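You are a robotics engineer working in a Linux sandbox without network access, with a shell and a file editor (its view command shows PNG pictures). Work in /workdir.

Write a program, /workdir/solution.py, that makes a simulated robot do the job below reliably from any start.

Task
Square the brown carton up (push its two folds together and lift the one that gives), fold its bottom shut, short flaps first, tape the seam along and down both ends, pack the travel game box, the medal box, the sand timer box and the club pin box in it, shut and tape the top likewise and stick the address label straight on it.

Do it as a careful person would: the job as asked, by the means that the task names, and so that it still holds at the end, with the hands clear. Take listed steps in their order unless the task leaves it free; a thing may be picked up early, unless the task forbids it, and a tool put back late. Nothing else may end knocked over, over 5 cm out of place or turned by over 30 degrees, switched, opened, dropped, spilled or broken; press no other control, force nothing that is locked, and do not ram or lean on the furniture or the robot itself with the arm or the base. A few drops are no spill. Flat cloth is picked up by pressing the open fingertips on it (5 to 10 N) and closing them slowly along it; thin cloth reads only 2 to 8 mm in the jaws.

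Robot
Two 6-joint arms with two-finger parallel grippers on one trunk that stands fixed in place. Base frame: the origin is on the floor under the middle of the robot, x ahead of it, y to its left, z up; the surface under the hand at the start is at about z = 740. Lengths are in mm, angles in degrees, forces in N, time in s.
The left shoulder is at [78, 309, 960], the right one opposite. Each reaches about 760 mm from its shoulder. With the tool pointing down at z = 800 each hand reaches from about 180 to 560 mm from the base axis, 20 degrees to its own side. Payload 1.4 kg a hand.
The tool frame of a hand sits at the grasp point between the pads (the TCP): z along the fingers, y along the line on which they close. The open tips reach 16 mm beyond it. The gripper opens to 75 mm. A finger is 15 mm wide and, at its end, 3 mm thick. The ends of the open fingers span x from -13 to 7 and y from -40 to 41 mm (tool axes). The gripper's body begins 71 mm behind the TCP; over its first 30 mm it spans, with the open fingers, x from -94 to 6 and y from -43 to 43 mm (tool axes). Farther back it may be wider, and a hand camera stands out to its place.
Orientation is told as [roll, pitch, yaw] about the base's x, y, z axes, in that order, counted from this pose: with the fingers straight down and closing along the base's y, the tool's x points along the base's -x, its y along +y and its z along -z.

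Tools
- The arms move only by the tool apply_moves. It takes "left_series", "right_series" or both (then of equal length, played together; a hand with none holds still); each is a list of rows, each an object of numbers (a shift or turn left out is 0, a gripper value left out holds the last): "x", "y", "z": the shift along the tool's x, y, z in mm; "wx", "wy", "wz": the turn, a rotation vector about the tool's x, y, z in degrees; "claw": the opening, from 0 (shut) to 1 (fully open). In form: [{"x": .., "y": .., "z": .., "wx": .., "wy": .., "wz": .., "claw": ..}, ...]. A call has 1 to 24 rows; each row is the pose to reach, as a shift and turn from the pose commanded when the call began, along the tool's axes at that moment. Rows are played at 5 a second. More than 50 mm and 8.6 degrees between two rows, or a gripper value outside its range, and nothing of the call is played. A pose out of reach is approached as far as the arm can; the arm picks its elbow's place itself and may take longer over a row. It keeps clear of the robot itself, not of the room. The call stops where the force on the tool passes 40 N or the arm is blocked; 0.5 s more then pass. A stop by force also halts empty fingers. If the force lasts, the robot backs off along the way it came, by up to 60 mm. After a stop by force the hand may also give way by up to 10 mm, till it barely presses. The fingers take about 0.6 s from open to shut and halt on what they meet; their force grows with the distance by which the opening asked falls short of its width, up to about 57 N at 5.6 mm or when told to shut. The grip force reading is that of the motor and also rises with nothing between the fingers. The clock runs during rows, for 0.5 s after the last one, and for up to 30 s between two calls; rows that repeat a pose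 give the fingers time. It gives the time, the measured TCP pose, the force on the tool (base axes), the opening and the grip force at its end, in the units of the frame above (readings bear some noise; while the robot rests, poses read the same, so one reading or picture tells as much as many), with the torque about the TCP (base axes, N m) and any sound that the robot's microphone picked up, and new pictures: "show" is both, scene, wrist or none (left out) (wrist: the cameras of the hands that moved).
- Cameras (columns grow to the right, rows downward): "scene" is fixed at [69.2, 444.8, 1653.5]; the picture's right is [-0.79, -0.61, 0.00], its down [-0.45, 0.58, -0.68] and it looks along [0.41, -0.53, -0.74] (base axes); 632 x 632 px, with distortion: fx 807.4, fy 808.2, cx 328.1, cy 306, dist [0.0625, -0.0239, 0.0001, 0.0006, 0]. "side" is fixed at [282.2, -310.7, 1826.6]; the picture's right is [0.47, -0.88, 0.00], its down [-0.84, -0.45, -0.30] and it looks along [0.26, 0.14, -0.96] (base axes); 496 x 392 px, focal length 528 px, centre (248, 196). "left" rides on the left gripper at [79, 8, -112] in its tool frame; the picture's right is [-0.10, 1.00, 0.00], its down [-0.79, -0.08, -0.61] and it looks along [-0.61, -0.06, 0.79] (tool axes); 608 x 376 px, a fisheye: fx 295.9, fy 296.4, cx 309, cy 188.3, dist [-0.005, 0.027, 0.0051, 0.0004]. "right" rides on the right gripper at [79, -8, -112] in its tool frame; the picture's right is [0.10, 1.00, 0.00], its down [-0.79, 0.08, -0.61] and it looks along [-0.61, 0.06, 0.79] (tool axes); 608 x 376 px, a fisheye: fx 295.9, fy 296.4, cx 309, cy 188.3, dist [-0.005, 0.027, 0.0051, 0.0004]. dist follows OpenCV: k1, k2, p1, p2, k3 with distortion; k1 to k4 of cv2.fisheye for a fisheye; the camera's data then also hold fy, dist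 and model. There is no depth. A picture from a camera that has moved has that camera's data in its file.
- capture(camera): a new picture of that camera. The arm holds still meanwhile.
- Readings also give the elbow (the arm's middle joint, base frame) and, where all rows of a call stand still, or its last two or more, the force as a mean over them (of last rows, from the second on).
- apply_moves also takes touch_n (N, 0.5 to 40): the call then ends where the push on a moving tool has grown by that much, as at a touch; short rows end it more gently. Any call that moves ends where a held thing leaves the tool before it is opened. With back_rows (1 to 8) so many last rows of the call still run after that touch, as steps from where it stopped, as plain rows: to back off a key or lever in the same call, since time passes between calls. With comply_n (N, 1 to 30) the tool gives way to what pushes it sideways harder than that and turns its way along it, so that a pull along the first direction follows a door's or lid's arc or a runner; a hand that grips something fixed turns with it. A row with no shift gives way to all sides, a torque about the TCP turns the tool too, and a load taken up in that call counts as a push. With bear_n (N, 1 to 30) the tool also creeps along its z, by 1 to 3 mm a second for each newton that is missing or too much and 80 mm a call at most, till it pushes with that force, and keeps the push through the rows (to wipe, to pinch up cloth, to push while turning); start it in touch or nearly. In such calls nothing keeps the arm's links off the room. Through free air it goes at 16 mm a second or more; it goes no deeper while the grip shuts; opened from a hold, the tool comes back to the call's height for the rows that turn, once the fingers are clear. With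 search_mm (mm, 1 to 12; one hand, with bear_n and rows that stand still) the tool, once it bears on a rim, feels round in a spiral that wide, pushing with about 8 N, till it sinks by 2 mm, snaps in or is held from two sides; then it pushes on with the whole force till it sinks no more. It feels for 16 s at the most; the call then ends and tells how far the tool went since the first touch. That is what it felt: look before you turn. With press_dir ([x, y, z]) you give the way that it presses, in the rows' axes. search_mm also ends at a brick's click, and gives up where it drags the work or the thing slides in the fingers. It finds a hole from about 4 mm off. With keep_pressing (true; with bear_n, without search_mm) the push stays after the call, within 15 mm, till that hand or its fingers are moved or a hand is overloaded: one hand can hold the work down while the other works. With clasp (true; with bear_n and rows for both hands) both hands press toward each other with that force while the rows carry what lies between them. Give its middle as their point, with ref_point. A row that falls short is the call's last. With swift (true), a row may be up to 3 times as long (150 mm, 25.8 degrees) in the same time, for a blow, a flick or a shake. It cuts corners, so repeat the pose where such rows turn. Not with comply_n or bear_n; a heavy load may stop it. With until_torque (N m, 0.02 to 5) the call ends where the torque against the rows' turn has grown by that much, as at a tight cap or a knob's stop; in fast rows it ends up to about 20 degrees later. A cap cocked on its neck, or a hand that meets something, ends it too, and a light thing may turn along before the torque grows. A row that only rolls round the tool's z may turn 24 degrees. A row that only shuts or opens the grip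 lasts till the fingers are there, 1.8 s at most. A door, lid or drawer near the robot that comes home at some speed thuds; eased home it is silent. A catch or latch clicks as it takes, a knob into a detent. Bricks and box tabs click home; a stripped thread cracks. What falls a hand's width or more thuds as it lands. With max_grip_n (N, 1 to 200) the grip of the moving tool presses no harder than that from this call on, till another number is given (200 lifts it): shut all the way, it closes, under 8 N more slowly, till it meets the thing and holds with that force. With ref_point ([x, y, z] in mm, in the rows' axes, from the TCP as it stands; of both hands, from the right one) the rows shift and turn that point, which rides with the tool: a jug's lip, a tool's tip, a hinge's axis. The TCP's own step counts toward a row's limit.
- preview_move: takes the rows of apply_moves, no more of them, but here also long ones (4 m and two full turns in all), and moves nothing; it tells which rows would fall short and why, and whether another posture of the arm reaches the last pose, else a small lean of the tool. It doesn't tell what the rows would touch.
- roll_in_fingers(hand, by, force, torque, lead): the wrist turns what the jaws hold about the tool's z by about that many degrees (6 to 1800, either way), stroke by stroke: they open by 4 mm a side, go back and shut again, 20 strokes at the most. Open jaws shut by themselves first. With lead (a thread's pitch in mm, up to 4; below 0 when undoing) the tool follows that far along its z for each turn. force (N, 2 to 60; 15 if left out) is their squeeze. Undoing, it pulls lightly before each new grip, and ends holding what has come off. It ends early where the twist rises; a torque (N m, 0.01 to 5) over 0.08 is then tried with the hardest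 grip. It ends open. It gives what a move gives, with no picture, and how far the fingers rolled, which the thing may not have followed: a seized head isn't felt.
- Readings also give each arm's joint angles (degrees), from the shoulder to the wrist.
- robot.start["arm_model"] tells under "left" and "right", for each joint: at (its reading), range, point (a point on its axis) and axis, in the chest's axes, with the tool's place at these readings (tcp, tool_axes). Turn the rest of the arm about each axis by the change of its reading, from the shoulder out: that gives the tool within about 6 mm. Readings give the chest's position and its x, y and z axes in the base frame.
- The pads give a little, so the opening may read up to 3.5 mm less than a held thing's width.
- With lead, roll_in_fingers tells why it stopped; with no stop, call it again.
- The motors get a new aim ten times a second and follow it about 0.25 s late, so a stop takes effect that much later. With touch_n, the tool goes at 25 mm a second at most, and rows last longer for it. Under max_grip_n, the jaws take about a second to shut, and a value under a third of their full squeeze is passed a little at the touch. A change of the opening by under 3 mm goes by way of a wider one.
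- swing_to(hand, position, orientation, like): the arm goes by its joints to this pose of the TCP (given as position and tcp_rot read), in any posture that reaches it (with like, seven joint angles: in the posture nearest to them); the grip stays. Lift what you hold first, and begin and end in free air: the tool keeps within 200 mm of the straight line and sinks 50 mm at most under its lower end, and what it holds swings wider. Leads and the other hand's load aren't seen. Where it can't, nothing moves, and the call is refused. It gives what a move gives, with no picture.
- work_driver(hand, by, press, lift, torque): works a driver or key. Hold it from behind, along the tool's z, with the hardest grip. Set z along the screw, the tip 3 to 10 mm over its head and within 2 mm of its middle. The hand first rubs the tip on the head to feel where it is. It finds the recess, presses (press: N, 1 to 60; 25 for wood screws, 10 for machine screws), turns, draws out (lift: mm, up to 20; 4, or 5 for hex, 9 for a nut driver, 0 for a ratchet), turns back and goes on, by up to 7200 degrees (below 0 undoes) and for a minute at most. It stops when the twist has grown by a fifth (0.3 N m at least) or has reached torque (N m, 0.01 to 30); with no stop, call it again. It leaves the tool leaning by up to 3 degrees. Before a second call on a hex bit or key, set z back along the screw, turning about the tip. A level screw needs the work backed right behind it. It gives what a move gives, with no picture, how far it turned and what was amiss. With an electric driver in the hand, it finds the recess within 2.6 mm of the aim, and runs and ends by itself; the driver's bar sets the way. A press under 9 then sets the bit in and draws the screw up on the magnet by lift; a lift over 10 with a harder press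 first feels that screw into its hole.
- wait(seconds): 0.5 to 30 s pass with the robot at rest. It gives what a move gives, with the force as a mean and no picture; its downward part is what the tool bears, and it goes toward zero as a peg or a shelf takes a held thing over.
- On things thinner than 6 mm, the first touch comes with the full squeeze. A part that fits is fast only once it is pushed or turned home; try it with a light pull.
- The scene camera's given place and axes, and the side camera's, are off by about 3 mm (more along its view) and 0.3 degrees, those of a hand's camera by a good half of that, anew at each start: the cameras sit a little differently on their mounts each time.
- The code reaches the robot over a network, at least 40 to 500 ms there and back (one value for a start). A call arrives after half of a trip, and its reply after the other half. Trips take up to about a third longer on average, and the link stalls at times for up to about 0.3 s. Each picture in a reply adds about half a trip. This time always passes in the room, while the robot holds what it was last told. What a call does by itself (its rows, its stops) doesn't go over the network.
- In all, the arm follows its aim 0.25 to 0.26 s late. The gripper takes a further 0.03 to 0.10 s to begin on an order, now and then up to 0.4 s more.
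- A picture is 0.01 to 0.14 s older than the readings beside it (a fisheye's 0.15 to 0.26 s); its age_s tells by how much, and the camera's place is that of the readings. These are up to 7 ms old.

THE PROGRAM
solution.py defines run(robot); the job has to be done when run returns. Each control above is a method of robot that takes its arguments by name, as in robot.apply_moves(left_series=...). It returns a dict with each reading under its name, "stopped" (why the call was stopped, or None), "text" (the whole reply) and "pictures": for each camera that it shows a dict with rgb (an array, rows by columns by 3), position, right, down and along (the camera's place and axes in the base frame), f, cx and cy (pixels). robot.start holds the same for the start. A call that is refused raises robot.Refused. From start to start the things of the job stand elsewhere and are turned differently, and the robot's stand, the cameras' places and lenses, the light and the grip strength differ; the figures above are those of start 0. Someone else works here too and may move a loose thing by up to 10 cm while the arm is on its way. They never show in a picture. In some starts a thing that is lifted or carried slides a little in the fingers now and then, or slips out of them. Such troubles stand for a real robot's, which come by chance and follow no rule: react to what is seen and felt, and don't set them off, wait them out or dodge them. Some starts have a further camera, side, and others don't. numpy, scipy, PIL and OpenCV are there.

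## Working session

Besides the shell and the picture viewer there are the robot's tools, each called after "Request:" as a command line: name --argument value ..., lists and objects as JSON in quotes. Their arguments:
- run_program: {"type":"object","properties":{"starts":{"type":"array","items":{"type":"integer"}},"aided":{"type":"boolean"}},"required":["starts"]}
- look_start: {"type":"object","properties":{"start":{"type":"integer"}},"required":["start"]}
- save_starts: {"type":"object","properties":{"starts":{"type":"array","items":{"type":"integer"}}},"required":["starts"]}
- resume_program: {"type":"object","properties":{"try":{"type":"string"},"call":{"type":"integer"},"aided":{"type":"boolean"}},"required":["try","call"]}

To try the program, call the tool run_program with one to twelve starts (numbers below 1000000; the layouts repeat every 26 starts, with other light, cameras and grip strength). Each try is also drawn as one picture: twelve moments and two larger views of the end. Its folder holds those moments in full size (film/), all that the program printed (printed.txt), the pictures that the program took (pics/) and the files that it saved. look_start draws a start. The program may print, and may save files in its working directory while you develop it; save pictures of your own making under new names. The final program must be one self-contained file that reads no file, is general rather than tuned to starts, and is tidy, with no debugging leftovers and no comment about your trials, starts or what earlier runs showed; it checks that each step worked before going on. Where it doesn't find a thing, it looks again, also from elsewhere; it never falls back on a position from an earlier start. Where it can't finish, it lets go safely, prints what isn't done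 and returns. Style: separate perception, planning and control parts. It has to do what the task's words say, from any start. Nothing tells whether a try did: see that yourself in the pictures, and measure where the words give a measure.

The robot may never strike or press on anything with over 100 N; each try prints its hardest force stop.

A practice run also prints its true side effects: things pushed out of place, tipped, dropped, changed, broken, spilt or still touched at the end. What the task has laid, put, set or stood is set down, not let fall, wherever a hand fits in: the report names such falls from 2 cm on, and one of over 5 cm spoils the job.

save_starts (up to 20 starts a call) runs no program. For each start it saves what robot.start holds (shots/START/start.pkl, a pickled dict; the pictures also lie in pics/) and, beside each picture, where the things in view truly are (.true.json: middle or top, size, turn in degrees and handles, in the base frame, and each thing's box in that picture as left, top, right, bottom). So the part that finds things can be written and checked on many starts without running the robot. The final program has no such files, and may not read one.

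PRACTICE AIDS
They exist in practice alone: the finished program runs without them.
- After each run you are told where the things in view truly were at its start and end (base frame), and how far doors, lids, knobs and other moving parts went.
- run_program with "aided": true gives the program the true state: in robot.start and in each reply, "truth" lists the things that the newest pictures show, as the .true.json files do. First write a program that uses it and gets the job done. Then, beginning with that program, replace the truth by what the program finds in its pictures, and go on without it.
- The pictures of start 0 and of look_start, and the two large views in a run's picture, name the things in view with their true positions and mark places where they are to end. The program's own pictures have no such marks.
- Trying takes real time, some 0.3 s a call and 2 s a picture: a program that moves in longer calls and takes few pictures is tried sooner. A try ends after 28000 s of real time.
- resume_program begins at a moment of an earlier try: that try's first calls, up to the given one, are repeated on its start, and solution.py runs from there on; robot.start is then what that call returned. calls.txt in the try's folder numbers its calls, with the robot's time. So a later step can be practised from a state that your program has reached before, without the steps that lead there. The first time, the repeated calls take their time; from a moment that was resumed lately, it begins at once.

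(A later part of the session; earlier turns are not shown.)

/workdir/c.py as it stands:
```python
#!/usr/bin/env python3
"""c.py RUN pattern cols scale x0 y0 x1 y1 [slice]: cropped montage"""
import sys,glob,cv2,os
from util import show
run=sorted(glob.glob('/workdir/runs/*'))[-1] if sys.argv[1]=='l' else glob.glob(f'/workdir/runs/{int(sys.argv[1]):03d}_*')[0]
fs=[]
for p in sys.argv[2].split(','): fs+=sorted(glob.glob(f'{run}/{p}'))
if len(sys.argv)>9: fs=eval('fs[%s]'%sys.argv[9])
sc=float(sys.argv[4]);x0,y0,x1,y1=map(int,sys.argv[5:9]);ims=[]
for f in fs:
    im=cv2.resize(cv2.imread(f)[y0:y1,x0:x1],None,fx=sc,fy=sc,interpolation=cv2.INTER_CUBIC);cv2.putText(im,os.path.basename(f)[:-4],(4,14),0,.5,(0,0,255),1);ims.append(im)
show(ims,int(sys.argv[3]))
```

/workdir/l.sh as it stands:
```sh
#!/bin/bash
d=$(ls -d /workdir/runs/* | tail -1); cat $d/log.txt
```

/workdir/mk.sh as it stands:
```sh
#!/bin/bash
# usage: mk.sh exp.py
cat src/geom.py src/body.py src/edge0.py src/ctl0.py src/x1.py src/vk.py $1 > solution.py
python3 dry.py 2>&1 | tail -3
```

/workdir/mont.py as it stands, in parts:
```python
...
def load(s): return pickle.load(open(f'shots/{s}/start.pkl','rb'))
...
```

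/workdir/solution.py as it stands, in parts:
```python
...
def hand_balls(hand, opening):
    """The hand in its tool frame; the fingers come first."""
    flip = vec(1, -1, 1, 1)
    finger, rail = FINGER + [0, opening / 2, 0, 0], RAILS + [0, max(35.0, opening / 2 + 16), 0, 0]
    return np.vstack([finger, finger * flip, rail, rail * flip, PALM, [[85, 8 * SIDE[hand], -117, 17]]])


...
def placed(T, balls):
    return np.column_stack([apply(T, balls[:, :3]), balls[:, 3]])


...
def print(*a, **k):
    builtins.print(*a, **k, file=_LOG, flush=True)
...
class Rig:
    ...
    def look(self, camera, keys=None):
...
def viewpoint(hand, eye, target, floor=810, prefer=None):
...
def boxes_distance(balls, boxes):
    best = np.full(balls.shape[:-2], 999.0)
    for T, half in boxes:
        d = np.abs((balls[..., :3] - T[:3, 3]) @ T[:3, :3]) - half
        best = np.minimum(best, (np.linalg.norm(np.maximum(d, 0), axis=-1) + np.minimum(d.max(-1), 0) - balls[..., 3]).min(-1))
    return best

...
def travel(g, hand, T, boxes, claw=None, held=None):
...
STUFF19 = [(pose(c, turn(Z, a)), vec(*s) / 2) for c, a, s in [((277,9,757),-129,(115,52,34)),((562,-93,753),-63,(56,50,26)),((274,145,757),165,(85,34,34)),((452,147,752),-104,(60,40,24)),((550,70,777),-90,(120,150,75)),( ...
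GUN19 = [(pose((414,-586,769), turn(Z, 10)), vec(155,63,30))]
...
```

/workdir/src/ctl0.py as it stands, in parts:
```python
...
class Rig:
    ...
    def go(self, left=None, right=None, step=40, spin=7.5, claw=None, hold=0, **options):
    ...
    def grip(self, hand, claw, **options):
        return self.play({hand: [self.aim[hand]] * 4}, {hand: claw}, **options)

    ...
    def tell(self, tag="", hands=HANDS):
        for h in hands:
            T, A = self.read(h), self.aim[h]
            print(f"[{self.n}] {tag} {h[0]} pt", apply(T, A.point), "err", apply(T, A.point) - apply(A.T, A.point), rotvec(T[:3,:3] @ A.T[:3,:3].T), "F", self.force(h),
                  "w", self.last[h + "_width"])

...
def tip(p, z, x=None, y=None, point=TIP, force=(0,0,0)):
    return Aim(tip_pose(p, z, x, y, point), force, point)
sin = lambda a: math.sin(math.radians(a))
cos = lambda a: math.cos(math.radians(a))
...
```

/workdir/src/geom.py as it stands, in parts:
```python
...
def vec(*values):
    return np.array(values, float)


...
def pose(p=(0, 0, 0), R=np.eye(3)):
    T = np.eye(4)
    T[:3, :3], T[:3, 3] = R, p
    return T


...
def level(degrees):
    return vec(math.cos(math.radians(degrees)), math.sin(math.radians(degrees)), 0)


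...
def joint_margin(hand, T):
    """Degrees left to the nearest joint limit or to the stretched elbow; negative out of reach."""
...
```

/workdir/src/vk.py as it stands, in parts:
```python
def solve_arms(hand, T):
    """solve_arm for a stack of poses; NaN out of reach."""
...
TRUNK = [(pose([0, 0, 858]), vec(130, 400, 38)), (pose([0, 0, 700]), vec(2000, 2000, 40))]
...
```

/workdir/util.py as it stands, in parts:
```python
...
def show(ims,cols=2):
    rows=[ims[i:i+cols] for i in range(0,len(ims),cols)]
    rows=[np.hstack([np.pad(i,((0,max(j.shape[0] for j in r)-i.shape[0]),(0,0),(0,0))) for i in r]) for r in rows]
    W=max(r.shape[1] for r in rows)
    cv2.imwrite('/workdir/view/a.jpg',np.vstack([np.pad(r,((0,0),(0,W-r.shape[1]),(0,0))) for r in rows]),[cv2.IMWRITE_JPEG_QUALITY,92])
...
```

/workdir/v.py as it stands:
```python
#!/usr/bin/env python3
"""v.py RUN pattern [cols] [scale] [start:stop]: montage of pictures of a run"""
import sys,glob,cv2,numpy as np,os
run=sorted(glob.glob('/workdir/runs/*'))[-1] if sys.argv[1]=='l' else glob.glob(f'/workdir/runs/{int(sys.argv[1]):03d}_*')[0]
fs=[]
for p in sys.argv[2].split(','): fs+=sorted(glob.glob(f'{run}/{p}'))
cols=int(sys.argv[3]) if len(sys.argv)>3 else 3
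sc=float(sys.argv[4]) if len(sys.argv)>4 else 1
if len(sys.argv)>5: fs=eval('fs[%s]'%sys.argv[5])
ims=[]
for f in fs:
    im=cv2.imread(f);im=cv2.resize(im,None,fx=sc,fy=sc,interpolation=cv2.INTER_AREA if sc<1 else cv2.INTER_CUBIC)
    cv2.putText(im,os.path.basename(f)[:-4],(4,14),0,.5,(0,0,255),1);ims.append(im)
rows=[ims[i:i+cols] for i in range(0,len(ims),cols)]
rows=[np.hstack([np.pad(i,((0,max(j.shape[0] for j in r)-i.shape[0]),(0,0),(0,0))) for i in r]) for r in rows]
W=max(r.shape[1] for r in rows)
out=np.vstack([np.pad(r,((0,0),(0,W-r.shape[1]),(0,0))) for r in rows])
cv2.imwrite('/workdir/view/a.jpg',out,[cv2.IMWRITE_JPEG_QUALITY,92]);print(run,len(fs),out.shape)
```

```bash
cd /workdir; ./l.sh; ./v.py l 'pics/*left.png,pics/*right.png' 2 1.4
```

```text
213 (126, -15, 50) -> [127.6   1.6 -14.6] lean 49 [-0.5 -0. ]
  TEXT ['heard: rip']
214 (126, -15, 50) -> [123.1   0.6 -13.6] lean 50 [-3.3  0.6]
215 (126, -15, 50) -> [121.6  -0.7 -13.8] lean 50 [-4.5  0.7]
  TEXT ['heard: rip']
216 (126, -30, 50) -> [122.   -0.6 -28.8] lean 50 [-4.3 -0.4]
  TEXT ['heard: rip']
217 (126, -45, 50) -> [122.2  -0.9 -43.3] lean 50 [-4.8 -0.8]
218 (126, -60, 50) -> [122.8  -0.9 -57.7] lean 50 [-5.3 -1.2]
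  [219] T: c@[360, -222, 866] yaw -50 tilt 90 z[816, 917]; back bottom=90.3; back top=1.0; front bottom=90.2; left bottom=90.0; right bottom=95.6
220 (126.0, -60, 45) -> [121.8  -0.7 -58.4] lean 46 [-4.6  0.3]
  TEXT ['heard: snap']
221 (126.0, -60, 40) -> [122.1   1.1 -57.4] lean 41 [-4.5  0.3]
222 (126.7, -60, 35) -> [123.4   2.6 -55.6] lean 36 [-4.9 -0.4]
223 (128.45, -60, 30) -> [124.7   5.1 -53.2] lean 31 [-5.  -0.8]
224 (130.2, -60, 25) -> [126.1  10.3 -48.1] lean 26 [-5. -2.]
225 (131.95, -60, 20) -> [127.9  16.1 -43.2] lean 21 [-5.  -2.7]
226 (133.7, -60, 15) -> [128.6  21.3 -39. ] lean 16 [-4.9 -3.2]
227 (135.45, -60, 10) -> [129.7  24.8 -37. ] lean 11 [-4.8 -3.2]
  [228] T: c@[361, -222, 866] yaw -50 tilt 90 z[816, 917]; back bottom=90.3; back top=1.2; front bottom=90.2; left bottom=90.0; right bottom=95.6
229 (140, -60, 10) -> [146.2  21.6 -42.4] lean 9 [-0.4 -2.1]
230 (175, -60, 15) -> [175.   -0.5 -60.6] lean 15 [-0.3  0. ]
231 (175, 60, 15) -> [175.1   0.9  61. ] lean 15 [-0.3 -0.3]
travel right 4 40
  [239] T: c@[360, -223, 866] yaw -50 tilt 90 z[816, 917]; red tape gun@[416, -579, 769] yaw 13 tilt 0 z[740, 798]
travel left 4 25
travel right 3 37
/workdir/runs/039_start19 2 (526, 1702, 3)
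```

View /workdir/view/a.jpg

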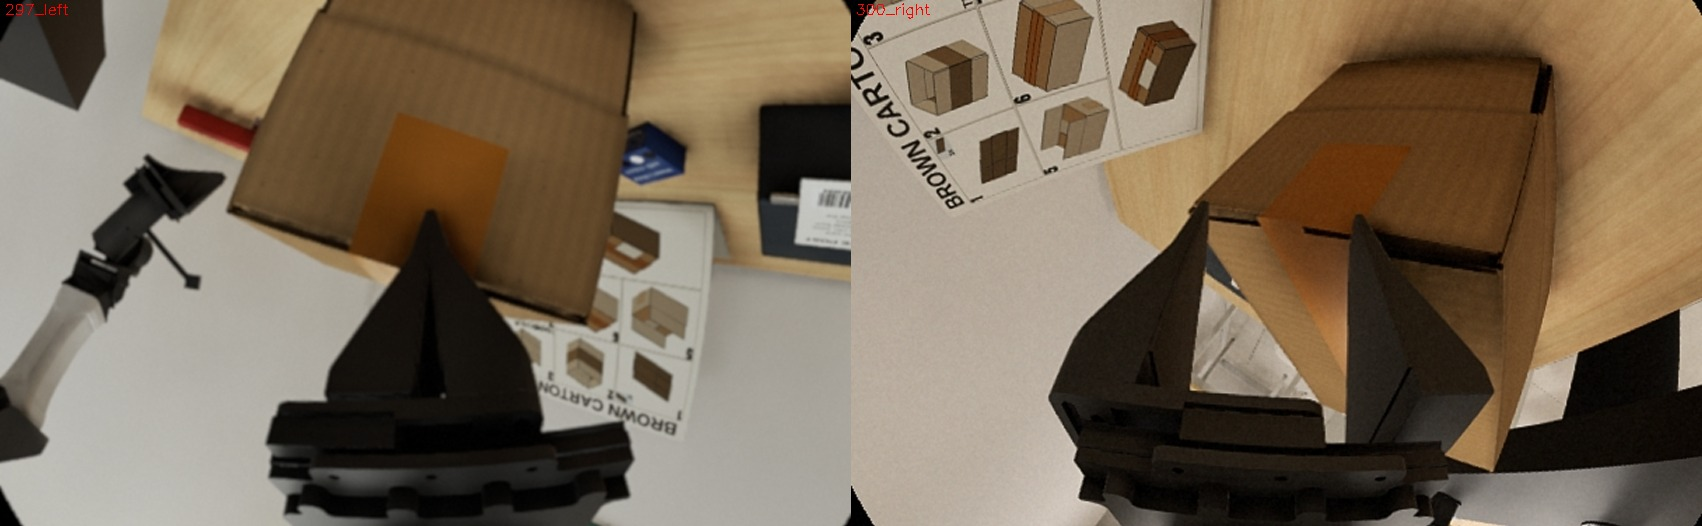

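```bash
cd /workdir
ls -ld --time-style=full-iso runs/03[2-9]*/ runs/03[2-9]*/solution.py | awk '{print $7,$9}' | sort -k2
cat > exp/e28.py <<'EOF'
def run(robot):
    g = Rig(robot)
    BX=STUFF19+GUN19
    for eye,t in (((400,120,900),(500,70,810)),((480,230,830),(500,70,812)),((370,70,800),(500,70,812)),((500,130,960),(530,70,815))):
        s,T=viewpoint("left",eye,t,floor=770)
        print(s,boxes_distance(placed(T,hand_balls("left",75))[None],BX))
        if boxes_distance(placed(T,hand_balls("left",75))[None],BX)[0]<8: continue
        travel(g,"left",T,BX,1); g.look("left")
        print([t for t in g.seen.get("truth",[]) if "label" in t["name"]])
EOF
./mk.sh exp/e28.py; cat dry.log; python3 - <<'EOF'
import json,glob
for s in range(26):
    T={}
    for f in glob.glob(f'/workdir/shots/{s}/pics/*.true.json'):
        for t in json.load(open(f))['things']: T[t['name']]=t
    l,f=T.get('address label'),T.get('label feeder')
    print(s,l and (l['centre'],l['yaw']),f and (f['centre'],f['yaw']))
EOF
```

```text
21:14:44.392302504 runs/032_start19/
21:11:22.836241182 runs/032_start19/solution.py
21:19:45.496289641 runs/033_start19/
21:16:16.111227392 runs/033_start19/solution.py
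21:25:17.208275470 runs/034_start19/
21:21:19.126098922 runs/034_start19/solution.py
21:28:22.744267543 runs/035_start19/
21:26:01.173212060 runs/035_start19/solution.py
21:32:04.984258049 runs/036_start19/
21:29:59.602074955 runs/036_start19/solution.py
21:36:07.296247697 runs/037_start19/
21:33:22.356163807 runs/037_start19/solution.py
21:39:10.164239885 runs/038_start19/
21:36:59.336245871 runs/038_start19/solution.py
21:50:33.640210686 runs/039_start19/
21:44:06.206262179 runs/039_start19/solution.py
dry ok
14.0 [-13.6]
14.0 [-17.5]
14.0 [2.2]
14.0 [-0.4]
0 ([676.0, 70.0, 815.0], -90.0) None
1 ([611.0, 100.0, 815.0], -88.0) None
2 ([557.0, 58.0, 815.0], -67.0) None
3 ([574.0, 48.0, 815.0], -64.0) None
4 ([589.0, 47.0, 815.0], -87.0) None
5 ([647.0, 187.0, 815.0], -82.0) None
6 ([625.0, 115.0, 815.0], -74.0) None
7 ([570.0, 241.0, 815.0], -104.0) None
8 ([610.0, 114.0, 815.0], -92.0) None
9 ([676.0, 70.0, 815.0], -90.0) None
10 ([624.0, -24.0, 815.0], -71.0) None
11 ([626.0, 120.0, 815.0], -90.0) None
12 ([667.0, 47.0, 815.0], -67.0) None
13 ([568.0, 154.0, 815.0], -95.0) None
14 ([576.0, 120.0, 815.0], -90.0) None
15 ([635.0, 153.0, 815.0], -80.0) None
16 ([560.0, 149.0, 815.0], -82.0) None
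17 ([640.0, 64.0, 815.0], -69.0) None
18 ([556.0, 9.0, 815.0], -77.0) ([590.0, 18.0, 777.0], -77.0)
19 ([526.0, 70.0, 815.0], -90.0) ([561.0, 70.0, 777.0], -90.0)
20 ([630.0, 114.0, 815.0], -93.0) ([665.0, 112.0, 777.0], -93.0)
21 ([565.0, -61.0, 815.0], -112.0) None
22 ([556.0, 108.0, 815.0], -102.0) ([590.0, 101.0, 777.0], -102.0)
23 ([625.0, 213.0, 815.0], -121.0) None
24 ([637.0, 157.0, 815.0], -70.0) None
25 ([577.0, 176.0, 815.0], -106.0) None
```

```bash
cd /workdir; sed -i 's/for eye,t in .*/for eye,t in (((340,170,930),(500,70,810)),((490,290,835),(500,70,812)),((290,70,850),(500,70,812)),((440,130,1020),(530,70,815))):/' exp/e28.py; ./mk.sh exp/e28.py; cat dry.log
```

```text
dry ok
14.0 [32.9]
travel left 2 5
[]
14.0 [10.7]
travel left 3 10
[]
14.0 [38.8]
travel left 4 24
[]
14.0 [59.9]
travel left 3 13
[]
```

Request:
run_program --starts '[19]' --aided true

```text
start 19: the program ran to its end; ended at 16 s after 8 calls; force stops 0; side effects: none; picture: runs/040_start19/film.png
truly, at the start (base frame, mm): brown carton middle [385.0, -185.0, 742.0], turned -90.0 degrees; travel game box middle [277.0, 9.0, 757.0], turned -129.0 degrees; brown carton inside top [340.0, -185.0, 818.0], turned -90.0 degrees; medal box middle [562.0, -93.0, 753.0], turned -63.0 degrees; sand timer box middle [274.0, 145.0, 757.0], turned 165.0 degrees; club pin box middle [452.0, 147.0, 752.0], turned -104.0 degrees; address label middle [526.0, 70.0, 815.0], turned -90.0 degrees; brown carton left bottom flap middle [300.0, -150.0, 748.0], turned to 0.0 degrees (shut 90.0, open 0.0); brown carton front bottom flap middle [296.0, -185.0, 742.0], turned to 0.0 degrees (shut 90.0, open 0.0); brown carton left wall middle [385.0, -150.0, 748.0], turned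 to 2.0 degrees (shut 90.0, open 0.0); label feeder middle [561.0, 70.0, 777.0], turned -90.0 degrees; brown carton left top flap middle [470.0, -150.0, 748.0], turned to 0.0 degrees (shut 90.0, open 0.0); brown carton back bottom flap middle [296.0, -335.0, 751.0], turned to 0.0 degrees (shut 90.0, open 0.0); brown carton front top flap middle [474.0, -185.0, 742.0], turned to 0.0 degrees (shut 90.0, open 0.0); brown carton back wall middle [385.0, -335.0, 751.0], turned to 178.0 degrees (shut 90.0, open 0.0); brown carton right bottom flap middle [300.0, -370.0, 744.0], turned to -0.0 degrees (shut 90.0, open 0.0)
truly, at the end (base frame, mm): brown carton middle [385.0, -185.0, 742.0], turned -90.0 degrees; travel game box middle [277.0, 9.0, 757.0], turned -129.0 degrees; brown carton inside top [340.0, -185.0, 818.0], turned -90.0 degrees; medal box middle [562.0, -93.0, 753.0], turned -63.0 degrees; sand timer box middle [274.0, 145.0, 757.0], turned 165.0 degrees; club pin box middle [452.0, 147.0, 752.0], turned -104.0 degrees; address label middle [526.0, 70.0, 815.0], turned -90.0 degrees; label feeder middle [561.0, 70.0, 777.0], turned -90.0 degrees; brown carton left bottom flap middle [300.0, -150.0, 748.0], turned to 0.0 degrees (shut 90.0, open 0.0); brown carton front bottom flap middle [296.0, -185.0, 742.0], turned to 0.0 degrees (shut 90.0, open 0.0); brown carton left wall middle [385.0, -150.0, 748.0], turned to 2.0 degrees (shut 90.0, open 0.0); brown carton left top flap middle [470.0, -150.0, 748.0], turned to 0.0 degrees (shut 90.0, open 0.0); brown carton front top flap middle [474.0, -185.0, 742.0], turned to 0.0 degrees (shut 90.0, open 0.0); brown carton back bottom flap middle [296.0, -335.0, 751.0], turned to 0.0 degrees (shut 90.0,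 open 0.0); brown carton back wall middle [385.0, -335.0, 751.0], turned to 178.0 degrees (shut 90.0, open 0.0); brown carton right bottom flap middle [300.0, -370.0, 744.0], turned to -0.0 degrees (shut 90.0, open 0.0)
truly, parts that move: brown carton left bottom flap turns from 90 (shut) to 0 (open) degrees: 0 at the start, 0 to 0 on the way, 0 at the end; brown carton front bottom flap turns from 90 (shut) to 0 (open) degrees: 0 at the start, 0 to 0 on the way, 0 at the end; brown carton left wall turns from 90 (shut) to 0 (open) degrees: 2 at the start, 2 to 2 on the way, 2 at the end; brown carton left top flap turns from 90 (shut) to 0 (open) degrees: 0 at the start, 0 to 0 on the way, 0 at the end; brown carton back bottom flap turns from 90 (shut) to 0 (open) degrees: 0 at the start, 0 to 0 on the way, 0 at the end; brown carton front top flap turns from 90 (shut) to 0 (open) degrees: 0 at the start, 0 to 0 on the way, 0 at the end; brown carton back wall turns from 90 (shut) to 0 (open) degrees: 178 at the start, 178 to 178 on the way, 178 at the end; brown carton right bottom flap turns from 90 (shut) to 0 (open) degrees: -0 at the start, -0 to -0 on the way, -0 at the end
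```

```bash
cd /workdir; ./l.sh; ./v.py l 'pics/*left.png' 2 1.4 1:
```

```text
14.0 [32.9]
travel left 2 5
[{'name': 'address label', 'centre': [526.0, 70.0, 815.0], 'size': [64.0, 96.0, 0.0], 'yaw': -90.0, 'tilt': 0, 'foot_top_z': [814.0, 816.0]}, {'name': 'label feeder', 'centre': [561.0, 70.0, 777.0], 'size': [120.0, 118.0, 75.0], 'yaw': -90.0, 'tilt': 0, 'foot_top_z': [740.0, 815.0]}]
14.0 [10.7]
travel left 3 10
[{'name': 'address label', 'centre': [526.0, 70.0, 815.0], 'size': [64.0, 96.0, 0.0], 'yaw': -90.0, 'tilt': 0, 'foot_top_z': [814.0, 816.0]}, {'name': 'label feeder', 'centre': [561.0, 70.0, 777.0], 'size': [120.0, 118.0, 75.0], 'yaw': -90.0, 'tilt': 0, 'foot_top_z': [740.0, 815.0]}]
14.0 [38.8]
travel left 4 24
[{'name': 'address label', 'centre': [526.0, 70.0, 815.0], 'size': [64.0, 96.0, 0.0], 'yaw': -90.0, 'tilt': 0, 'foot_top_z': [814.0, 816.0]}, {'name': 'label feeder', 'centre': [561.0, 70.0, 777.0], 'size': [120.0, 118.0, 75.0], 'yaw': -90.0, 'tilt': 0, 'foot_top_z': [740.0, 815.0]}]
14.0 [59.9]
travel left 3 13
[{'name': 'address label', 'centre': [526.0, 70.0, 815.0], 'size': [64.0, 96.0, 0.0], 'yaw': -90.0, 'tilt': 0, 'foot_top_z': [814.0, 816.0]}, {'name': 'label feeder', 'centre': [561.0, 70.0, 777.0], 'size': [120.0, 118.0, 75.0], 'yaw': -90.0, 'tilt': 0, 'foot_top_z': [740.0, 815.0]}]
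/workdir/runs/040_start19 4 (1052, 1702, 3)
```

View /workdir/view/a.jpg

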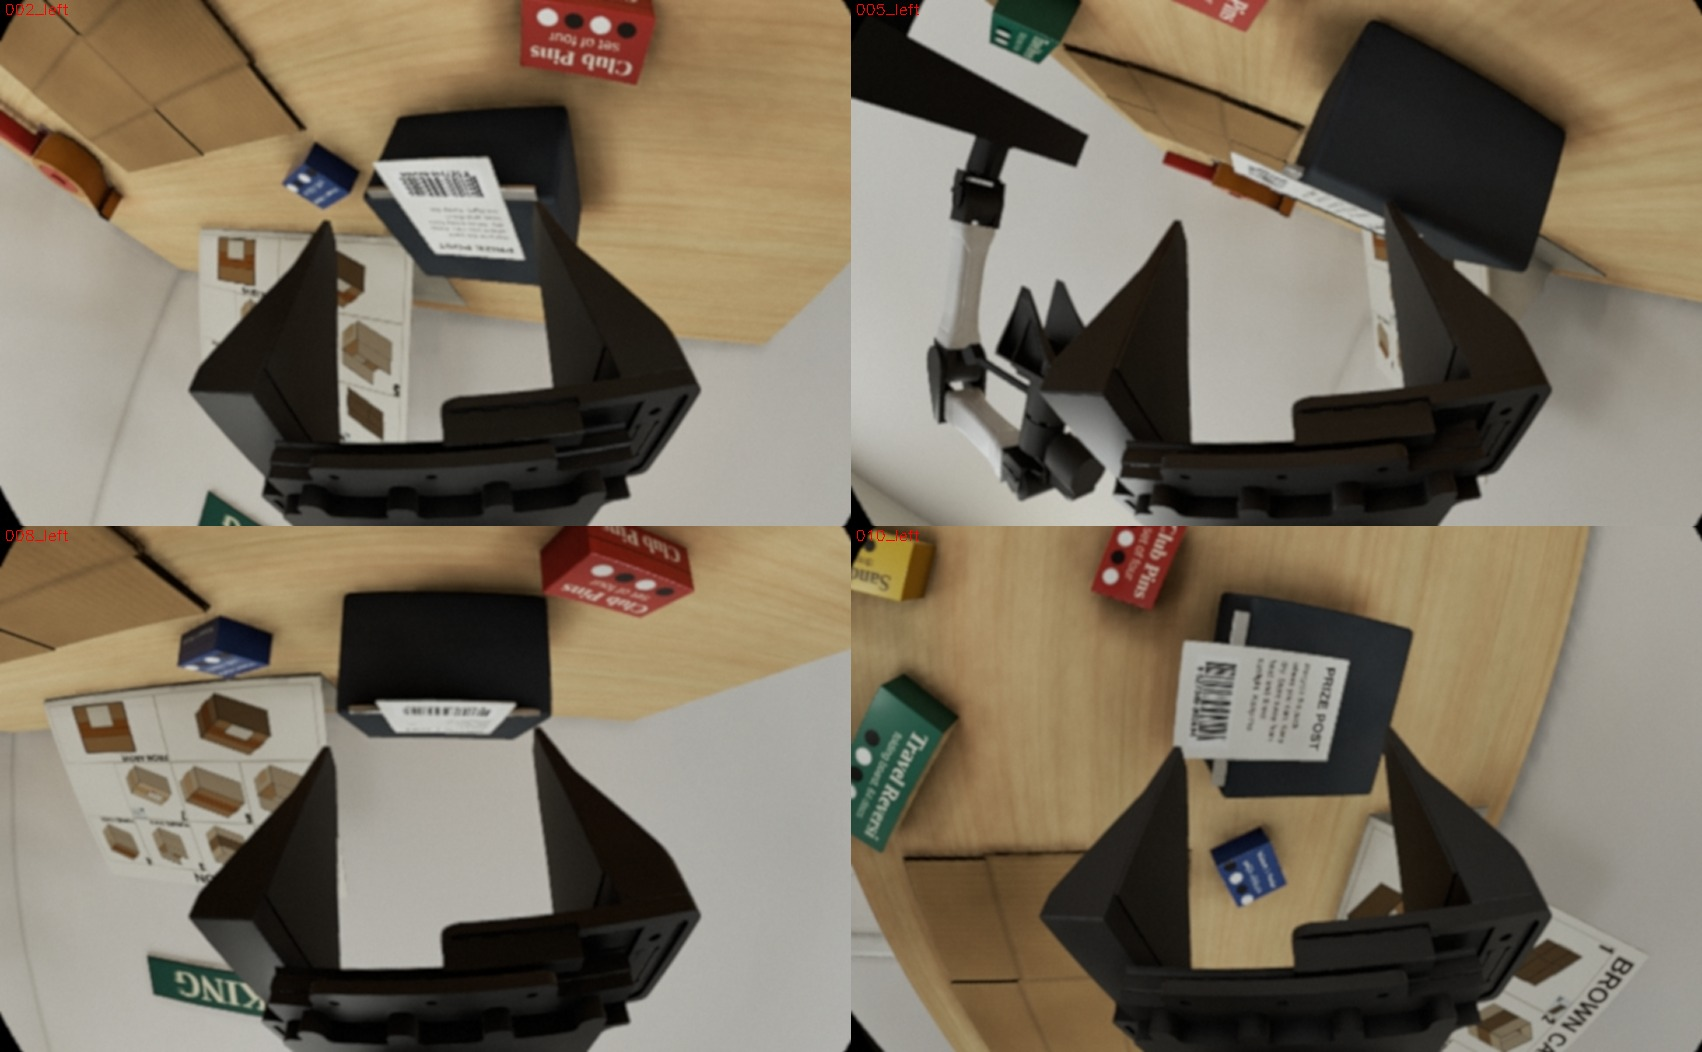

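```bash
cd /workdir; python3 - <<'EOF'
from util import *
a=cv2.imread('runs/039_start19/pics/300_right.png')[0:170,0:270]
b=cv2.imread('start0/pics/000_side.png')
show([cv2.resize(cv2.rotate(a,cv2.ROTATE_90_CLOCKWISE),None,fx=3.2,fy=3.2,interpolation=cv2.INTER_CUBIC),cv2.resize(b,None,fx=2,fy=2,interpolation=cv2.INTER_CUBIC)],2)
EOF
grep -il goal -r shots/19 start0 | head
```

```text
(no output)
```

View /workdir/view/a.jpg

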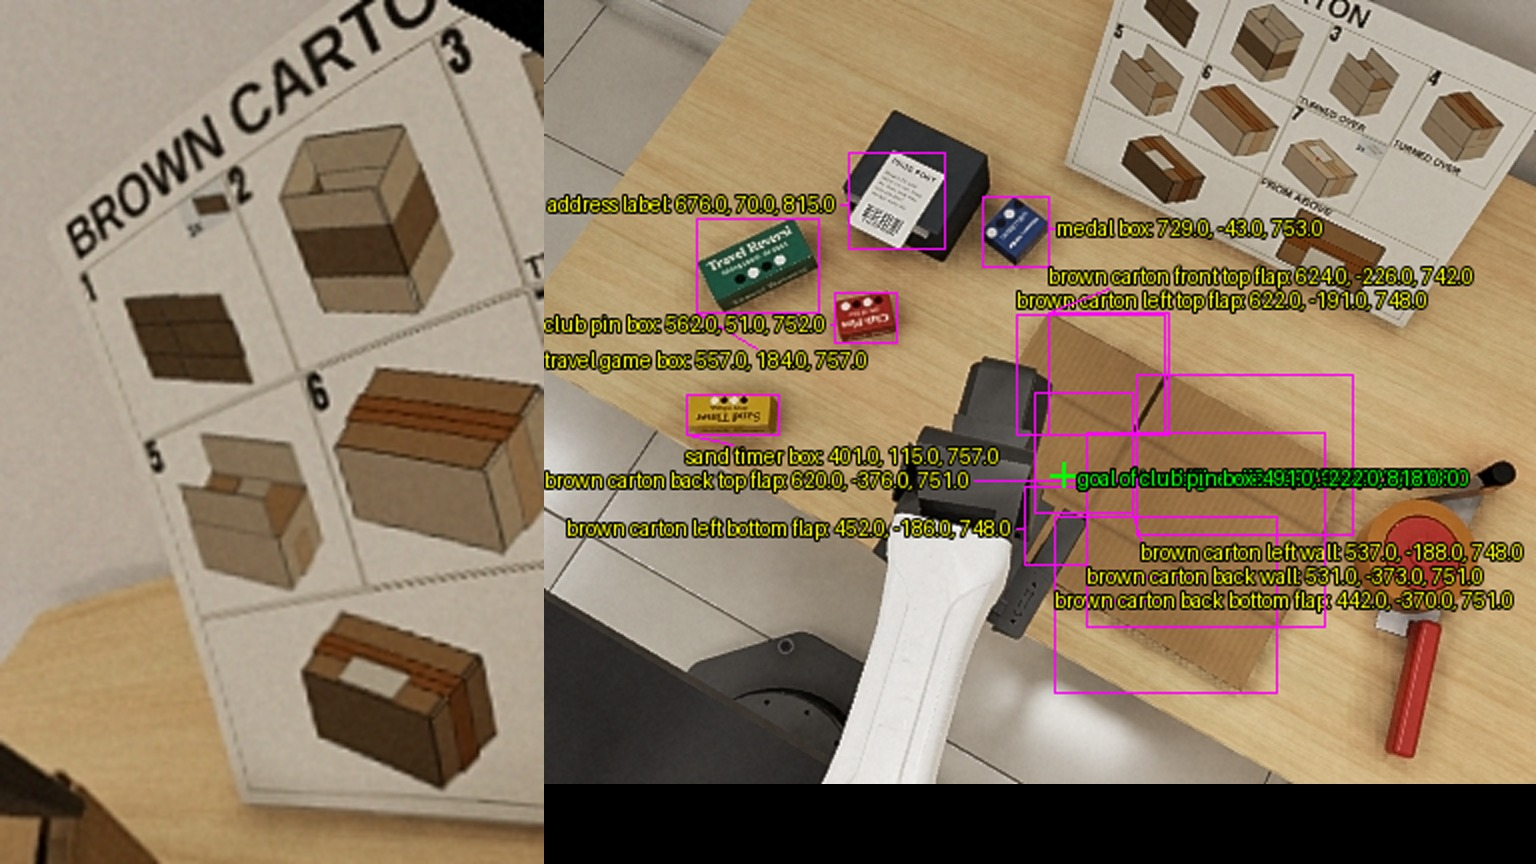

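```bash
cd /workdir; cat > exp/e29.py <<'EOF'
def run(robot):
    g = Rig(robot)
    BX=STUFF19[:4]+[(pose([561,70,777]),vec(59,60,38))]+STUFF19[5:]+GUN19
    def L(p,az,pitch,s,f=0): return tip(p,level(az)*cos(pitch)-Z*sin(pitch),y=s*Z,force=-Z*f,point=vec(-2,0,16))
    for pitch in (0,10,20,30):
        print(pitch,[(int(joint_margin("left",L((x,y,815),0,pitch,s).T))) for x,y in ((494,70),(520,200),(640,70),(540,-40)) for s in (1,-1)],
          [int(boxes_distance(np.vstack([placed(L((494,70,815),0,pitch,s).T,hand_balls("left",20)),solve_arms("left",L((494,70,815),0,pitch,s).T)[1]])[None],BX[:4]+TRUNK)[0]) for s in (1,-1)])
    S=1;PI=20
    travel(g,"right",viewpoint("right",(470,-170,860),(490,70,815),floor=800)[1],BX,1)
    travel(g,"left",L((455,70,819),0,PI,S).T,BX,0.3); g.tell("pre",["left"]); g.look("right",["label"]); g.look("left")
    g.go(left=L((494,70,815),0,PI,S),step=8,hold=2); g.tell("in",["left"]); g.look("right",["label"])
    g.grip("left",0); g.tell("shut",["left"]); g.look("right",["label"]); g.look("left")
    g.go(left=L((490,70,835),0,PI,S),step=5,hold=2); g.tell("up",["left"]); g.look("right",["label"])
    g.go(left=L((470,70,860),0,PI,S),step=5,hold=2); g.tell("up",["left"]); g.look("right",["label"])
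    g.go(left=L((440,70,900),0,PI,S),step=8,hold=2); g.tell("up",["left"]); g.look("right",["label"]); g.look("left")
EOF
./mk.sh exp/e29.py; head -5 dry.log
```

```text
dry ok
0 [-7, -20, -21, -28, 16, 6, 16, 2] [11, 3]
10 [13, -1, -3, -10, 32, 22, 37, 18] [22, 22]
20 [35, 14, 18, 10, 40, 19, 41, 9] [22, 22]
30 [50, 9, 39, 22, 45, 15, 46, 3] [22, 22]
travel right 2 19
```

Request:
run_program --starts '[19]' --aided true

```text
start 19: the program ran to its end; ended at 26 s after 16 calls; force stops 0; side effects: prize label is still touched; picture: runs/041_start19/film.png
truly, at the start (base frame, mm): brown carton middle [385.0, -185.0, 742.0], turned -90.0 degrees; travel game box middle [277.0, 9.0, 757.0], turned -129.0 degrees; brown carton inside top [340.0, -185.0, 818.0], turned -90.0 degrees; medal box middle [562.0, -93.0, 753.0], turned -63.0 degrees; sand timer box middle [274.0, 145.0, 757.0], turned 165.0 degrees; club pin box middle [452.0, 147.0, 752.0], turned -104.0 degrees; address label middle [526.0, 70.0, 815.0], turned -90.0 degrees; brown carton left bottom flap middle [300.0, -150.0, 748.0], turned to 0.0 degrees (shut 90.0, open 0.0); brown carton front bottom flap middle [296.0, -185.0, 742.0], turned to 0.0 degrees (shut 90.0, open 0.0); brown carton left wall middle [385.0, -150.0, 748.0], turned to 2.0 degrees (shut 90.0, open 0.0); label feeder middle [561.0, 70.0, 777.0], turned -90.0 degrees; brown carton left top flap middle [470.0, -150.0, 748.0], turned to 0.0 degrees (shut 90.0, open 0.0); brown carton back bottom flap middle [296.0, -335.0, 751.0], turned to 0.0 degrees (shut 90.0, open 0.0); brown carton front top flap middle [474.0, -185.0, 742.0], turned to 0.0 degrees (shut 90.0, open 0.0); brown carton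 back wall middle [385.0, -335.0, 751.0], turned to 178.0 degrees (shut 90.0, open 0.0); brown carton right bottom flap middle [300.0, -370.0, 744.0], turned to -0.0 degrees (shut 90.0, open 0.0)
truly, at the end (base frame, mm): brown carton middle [385.0, -185.0, 742.0], turned -90.0 degrees; travel game box middle [277.0, 9.0, 757.0], turned -129.0 degrees; brown carton inside top [340.0, -185.0, 818.0], turned -90.0 degrees; medal box middle [562.0, -93.0, 753.0], turned -63.0 degrees; sand timer box middle [274.0, 145.0, 757.0], turned 165.0 degrees; club pin box middle [452.0, 147.0, 752.0], turned -104.0 degrees; address label middle [470.0, 72.0, 884.0], turned -90.0 degrees; brown carton left top flap middle [470.0, -150.0, 748.0], turned to 0.0 degrees (shut 90.0, open 0.0); label feeder middle [561.0, 70.0, 777.0], turned -90.0 degrees; brown carton left wall middle [385.0, -150.0, 748.0], turned to 2.0 degrees (shut 90.0, open 0.0); brown carton front top flap middle [474.0, -185.0, 742.0], turned to 0.0 degrees (shut 90.0, open 0.0); brown carton left bottom flap middle [300.0, -150.0, 748.0], turned to 0.0 degrees (shut 90.0, open 0.0); brown carton front bottom flap middle [296.0, -185.0, 742.0], turned to 0.0 degrees (shut 90.0, open 0.0); brown carton back top flap middle [474.0, -335.0, 751.0], turned to 0.0 degrees (shut 90.0, open 0.0); brown carton back wall middle [385.0, -335.0, 751.0], turned to 178.0 degrees (shut 90.0, open 0.0); brown carton right top flap middle [470.0, -370.0, 744.0], turned to -0.0 degrees (shut 90.0, open 0.0)
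truly, parts that move: brown carton left bottom flap turns from 90 (shut) to 0 (open) degrees: 0 at the start, 0 to 0 on the way, 0 at the end; brown carton front bottom flap turns from 90 (shut) to 0 (open) degrees: 0 at the start, 0 to 0 on the way, 0 at the end; brown carton left wall turns from 90 (shut) to 0 (open) degrees: 2 at the start, 2 to 2 on the way, 2 at the end; brown carton left top flap turns from 90 (shut) to 0 (open) degrees: 0 at the start, 0 to 0 on the way, 0 at the end; brown carton back bottom flap turns from 90 (shut) to 0 (open) degrees: 0 at the start, 0 to 0 on the way, 0 at the end; brown carton front top flap turns from 90 (shut) to 0 (open) degrees: 0 at the start, 0 to 0 on the way, 0 at the end; brown carton back wall turns from 90 (shut) to 0 (open) degrees: 178 at the start, 178 to 178 on the way, 178 at the end; brown carton right bottom flap turns from 90 (shut) to 0 (open) degrees: -0 at the start, -0 to -0 on the way, -0 at the end
```

```bash
cd /workdir; ./l.sh | tail -n +5; ./c.py l 'pics/*right.png' 3 2 170 20 450 240 1:
```

```text
travel right 2 19
travel left 4 23
[2] pre l pt [455.9  73.2 821.4] err [0.9 1.2 2.4] [-0.4 -0.3  0.7] F [ 0.1 -0.4 -0.1] w 22.6
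  [3] T: address label@[526, 70, 815] yaw -90 tilt 0 z[814, 816]; c@[385, -185, 742] yaw -90 tilt 0 z[740, 743]; label feeder@[561, 70, 777] yaw -90 tilt 0 z[740, 815]
[5] in l pt [493.1  70.3 817.4] err [-0.9  0.3  2.4] [-0.3 -0.2  0.1] F [ 1.3  0.1 -0.6] w 22.6
  [6] T: address label@[526, 70, 815] yaw -90 tilt 0 z[814, 816]; c@[385, -185, 742] yaw -90 tilt 0 z[740, 743]; label feeder@[561, 70, 777] yaw -90 tilt 0 z[740, 815]
[7] shut l pt [493.4  69.2 817.5] err [-0.6 -0.8  2.5] [-0.1 -0.2  0. ] F [ 1.3  0.  -0.5] w 0.3
  [8] T: address label@[527, 70, 821] yaw -90 tilt 0 z[815, 827]; c@[385, -185, 742] yaw -90 tilt 0 z[740, 743]; label feeder@[561, 70, 777] yaw -90 tilt 0 z[740, 815]
[10] up l pt [490.6  69.8 832.2] err [ 0.6 -0.2 -2.8] [ 0.2  0.1 -0.2] F [-1.3  0.1  0.3] w 0.3
  [11] T: address label@[524, 72, 828] yaw -90 tilt 16 z[815, 841]; c@[385, -185, 742] yaw -90 tilt 0 z[740, 743]; label feeder@[561, 70, 777] yaw -90 tilt 0 z[740, 815]
[12] up l pt [470.9  69.3 858.4] err [ 0.9 -0.7 -1.6] [ 0.2 -0.  -0.3] F [-1.3  0.1  0.2] w 0.3
  [13] T: address label@[500, 73, 845] yaw -90 tilt 29 z[823, 866]; c@[385, -185, 742] yaw -90 tilt 0 z[740, 743]; label feeder@[561, 70, 777] yaw -90 tilt 0 z[740, 815]
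[14] up l pt [440.9  68.3 899.3] err [ 0.9 -1.7 -0.7] [ 0.2 -0.3 -0.2] F [-1.1  0.2 -0.2] w 0.3
  [15] T: address label@[470, 72, 884] yaw -90 tilt 29 z[863, 906]; c@[385, -185, 742] yaw -90 tilt 0 z[740, 743]; label feeder@[561, 70, 777] yaw -90 tilt 0 z[740, 815]
```

View /workdir/view/a.jpg

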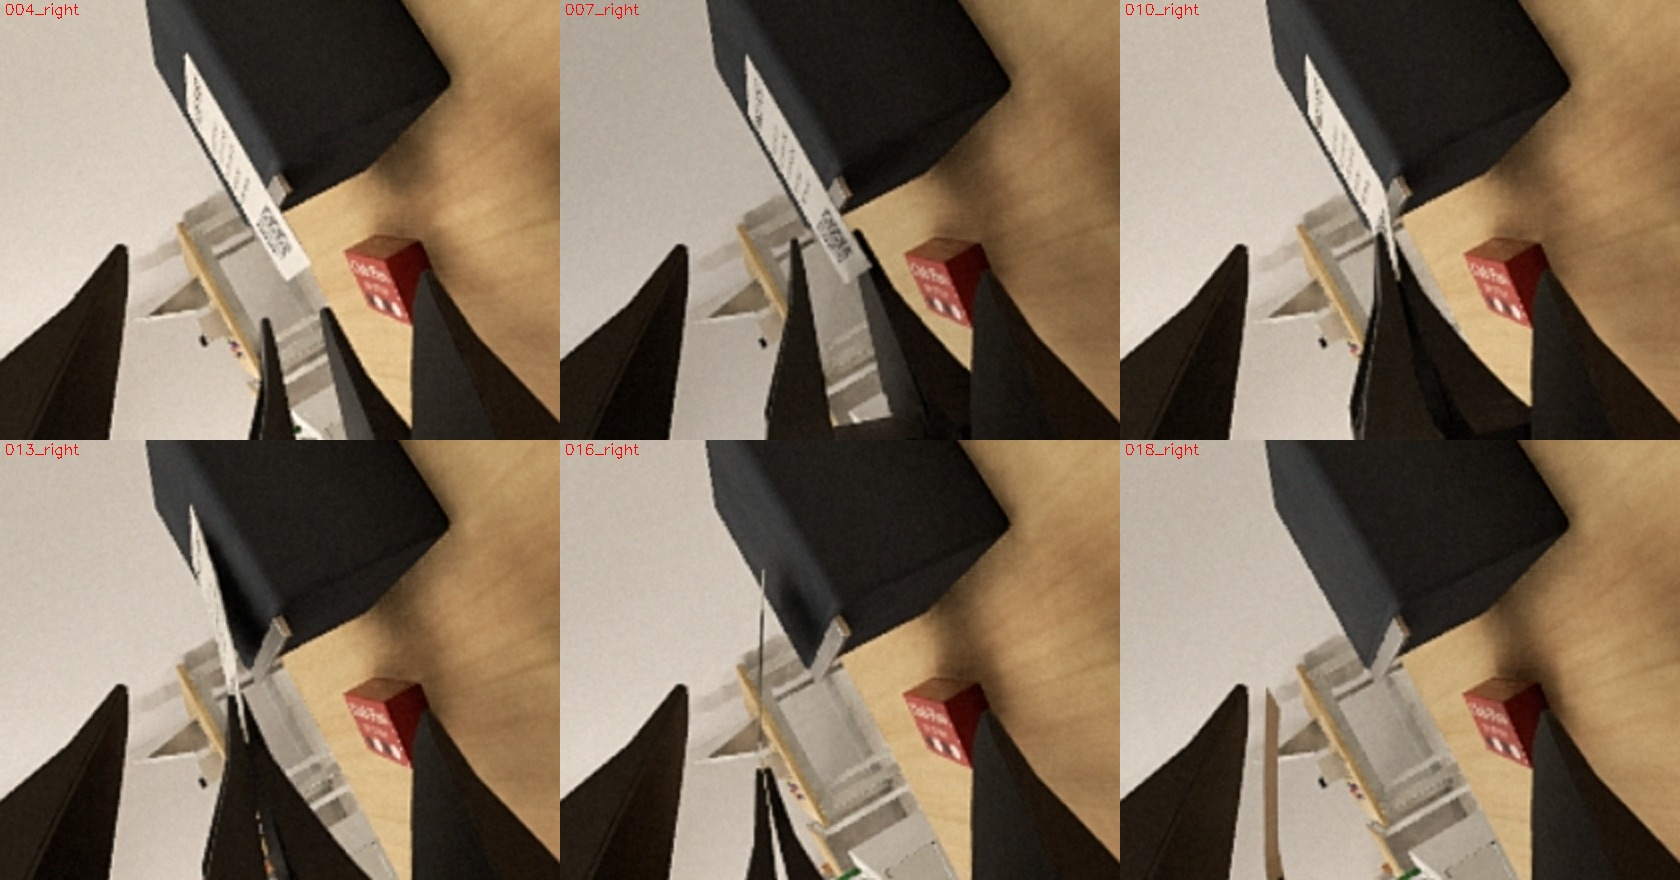

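```bash
cd /workdir
cat > exp/e30.py <<'EOF'
def run(robot):
    g = Rig(robot,state=(41,16))
    BX=STUFF19+GUN19+[(pose([385,-260,746]),vec(125,185,7))]
    def L(p,az,pitch,s=1,f=0): return tip(p,level(az)*cos(pitch)-Z*sin(pitch),y=s*Z,force=-Z*f,point=vec(-2,0,16))
    az=-60; d=level(az); p=vec(440,-230,752); K=["label"]
    R=lambda s,z,f=0,n=0: tip(p+d*s+Z*z+level(az+90)*n,[0.3,0.5,-0.8],x=[-1,0,0],force=-Z*f,point=vec(0,0,17))
    travel(g,"right",R(60,50).T,BX,0)
    travel(g,"left",L(p+Z*70,az,35).T,BX); g.look("right",K)
    g.go(left=L(p+Z*40-d*5,az,35),step=6,hold=1); g.look("right",K)
    g.go(left=L(p+Z*8,az,35),step=6,hold=1); g.tell("down",["left"]); g.look("right",K)
    g.go(right=[R(60,5),R(60,0,5)],step=8,hold=2); g.tell("press"); g.look("right",K)
    g.grip("left",0.12); g.look("right",K)
    g.go(left=L(p+Z*10-d*35,az,35),step=5,hold=1); g.tell("out"); g.look("right",K)
    g.go(left=L(p+Z*60-d*80,az,35),step=15,hold=1); g.look("right",K)
    g.go(right=[R(60,0),R(60,30)],step=8); g.look("right",K)
    g.go(right=[R(40,5),R(40,0,4),R(-8,0,4),R(-8,0),R(-8,40)],step=8); g.look("right",K); g.look("side",K); g.look("left")
EOF
./mk.sh exp/e30.py
```

```text
dry ok
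```

Request:
resume_program --try "041_start19" --call 16 --aided true

```text
start 19: the program ran to its end; ended at 58 s after 21 calls; force stops 0; side effects: none; picture: runs/042_start19/film.png
truly, at the start (base frame, mm): brown carton middle [385.0, -185.0, 742.0], turned -90.0 degrees; travel game box middle [277.0, 9.0, 757.0], turned -129.0 degrees; brown carton inside top [340.0, -185.0, 818.0], turned -90.0 degrees; medal box middle [562.0, -93.0, 753.0], turned -63.0 degrees; sand timer box middle [274.0, 145.0, 757.0], turned 165.0 degrees; club pin box middle [452.0, 147.0, 752.0], turned -104.0 degrees; address label middle [526.0, 70.0, 815.0], turned -90.0 degrees; brown carton left bottom flap middle [300.0, -150.0, 748.0], turned to 0.0 degrees (shut 90.0, open 0.0); brown carton front bottom flap middle [296.0, -185.0, 742.0], turned to 0.0 degrees (shut 90.0, open 0.0); brown carton left wall middle [385.0, -150.0, 748.0], turned to 2.0 degrees (shut 90.0, open 0.0); label feeder middle [561.0, 70.0, 777.0], turned -90.0 degrees; brown carton left top flap middle [470.0, -150.0, 748.0], turned to 0.0 degrees (shut 90.0, open 0.0); brown carton back bottom flap middle [296.0, -335.0, 751.0], turned to 0.0 degrees (shut 90.0, open 0.0); brown carton front top flap middle [474.0, -185.0, 742.0], turned to 0.0 degrees (shut 90.0, open 0.0); brown carton back wall middle [385.0, -335.0, 751.0], turned to 178.0 degrees (shut 90.0, open 0.0); brown carton right bottom flap middle [300.0, -370.0, 744.0], turned to -0.0 degrees (shut 90.0, open 0.0)
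truly, at the end (base frame, mm): brown carton middle [371.0, -162.0, 742.0], turned -87.0 degrees; travel game box middle [277.0, 9.0, 757.0], turned -129.0 degrees; brown carton inside top [327.0, -165.0, 818.0], turned -87.0 degrees; medal box middle [562.0, -93.0, 753.0], turned -63.0 degrees; sand timer box middle [274.0, 145.0, 757.0], turned 165.0 degrees; club pin box middle [452.0, 147.0, 752.0], turned -104.0 degrees; address label middle [452.0, -218.0, 753.0], turned -145.0 degrees; brown carton left wall middle [369.0, -127.0, 748.0], turned to 2.0 degrees (shut 90.0, open 0.0); brown carton left top flap middle [454.0, -123.0, 748.0], turned to 0.3 degrees (shut 90.0, open 0.0); brown carton front top flap middle [460.0, -157.0, 742.0], turned to 0.1 degrees (shut 90.0, open 0.0); brown carton back top flap middle [468.0, -307.0, 751.0], turned to 0.5 degrees (shut 90.0, open 0.0); brown carton back wall middle [380.0, -312.0, 751.0], turned to 178.0 degrees (shut 90.0, open 0.0); brown carton right top flap middle [466.0, -342.0, 744.0], turned to -0.1 degrees (shut 90.0, open 0.0); brown carton left bottom flap middle [285.0, -132.0, 748.0], turned to 0.0 degrees (shut 90.0, open 0.0); brown carton front bottom flap middle [283.0, -167.0, 742.0], turned to 0.0 degrees (shut 90.0, open 0.0); brown carton right wall middle [382.0, -347.0, 744.0], turned to 2.0 degrees (shut 90.0, open 0.0)
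truly, parts that move: brown carton left bottom flap turns from 90 (shut) to 0 (open) degrees: 0 at the start, 0 to 0 on the way, 0 at the end; brown carton front bottom flap turns from 90 (shut) to 0 (open) degrees: 0 at the start, 0 to 0 on the way, 0 at the end; brown carton left wall turns from 90 (shut) to 0 (open) degrees: 2 at the start, 2 to 2 on the way, 2 at the end; brown carton left top flap turns from 90 (shut) to 0 (open) degrees: 0 at the start, 0 to 0.3 on the way, 0.3 at the end; brown carton back bottom flap turns from 90 (shut) to 0 (open) degrees: 0 at the start, 0 to 0 on the way, 0 at the end; brown carton front top flap turns from 90 (shut) to 0 (open) degrees: 0 at the start, 0 to 0.1 on the way, 0.1 at the end; brown carton back wall turns from 90 (shut) to 0 (open) degrees: 178 at the start, 178 to 178 on the way, 178 at the end; brown carton right bottom flap turns from 90 (shut) to 0 (open) degrees: -0 at the start, -0 to -0 on the way, -0 at the end
```

```bash
cd /workdir; ./l.sh | sed 's/; c@.*//'; ./c.py l 'pics/*right.png' 3 1.3 60 20 480 300
```

```text
travel right 3 18
travel left 2 8
  [19] T: address label@[461, -241, 803] yaw -149 tilt 43 z[771, 835]
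  [21] T: address label@[461, -242, 780] yaw -149 tilt 35 z[753, 808]
[22] down l pt [ 440.4 -227.6  761.5] err [0.4 2.4 1.5] [0.3 0.1 0.6] F [ 2.6 -3.5 -2.4] w 0.3
  [23] T: address label@[465, -248, 762] yaw -149 tilt 2 z[753, 772]
[24] press l pt [ 440.7 -228.   762.2] err [0.7 2.  2.2] [0.2 0.1 0.6] F [ 2.5 -3.4 -2.3] w 0.3
[24] press r pt [ 469.  -283.8  753.6] err [-1.  -1.8  1.6] [-0.9  0.3 -0.1] F [ 0.8  1.3 -5.9] w 0.0
  [25] T: address label@[465, -248, 762] yaw -149 tilt 0 z[752, 772]
  [27] T: address label@[466, -251, 765] yaw -148 tilt 1 z[752, 778]
[28] out l pt [ 423.5 -200.2  759.7] err [ 1.  -0.5 -2.3] [ 0.2 -0.2  0.3] F [-2.7  2.6  2.2] w 8.6
[28] out r pt [ 468.7 -283.7  753.2] err [-1.3 -1.7  1.2] [-0.9  0.3 -0.1] F [ 0.7  1.2 -5.8] w 0.0
  [29] T: address label@[463, -246, 753] yaw -148 tilt 1 z[752, 754]
  [31] T: address label@[463, -246, 753] yaw -148 tilt 1 z[752, 754]
  [33] T: address label@[463, -246, 753] yaw -148 tilt 0 z[752, 754]
  [35] T: address label@[452, -218, 753] yaw -145 tilt 0 z[752, 754]
  [36] T: address label@[452, -218, 753] yaw -145 tilt 0 z[752, 754]
```

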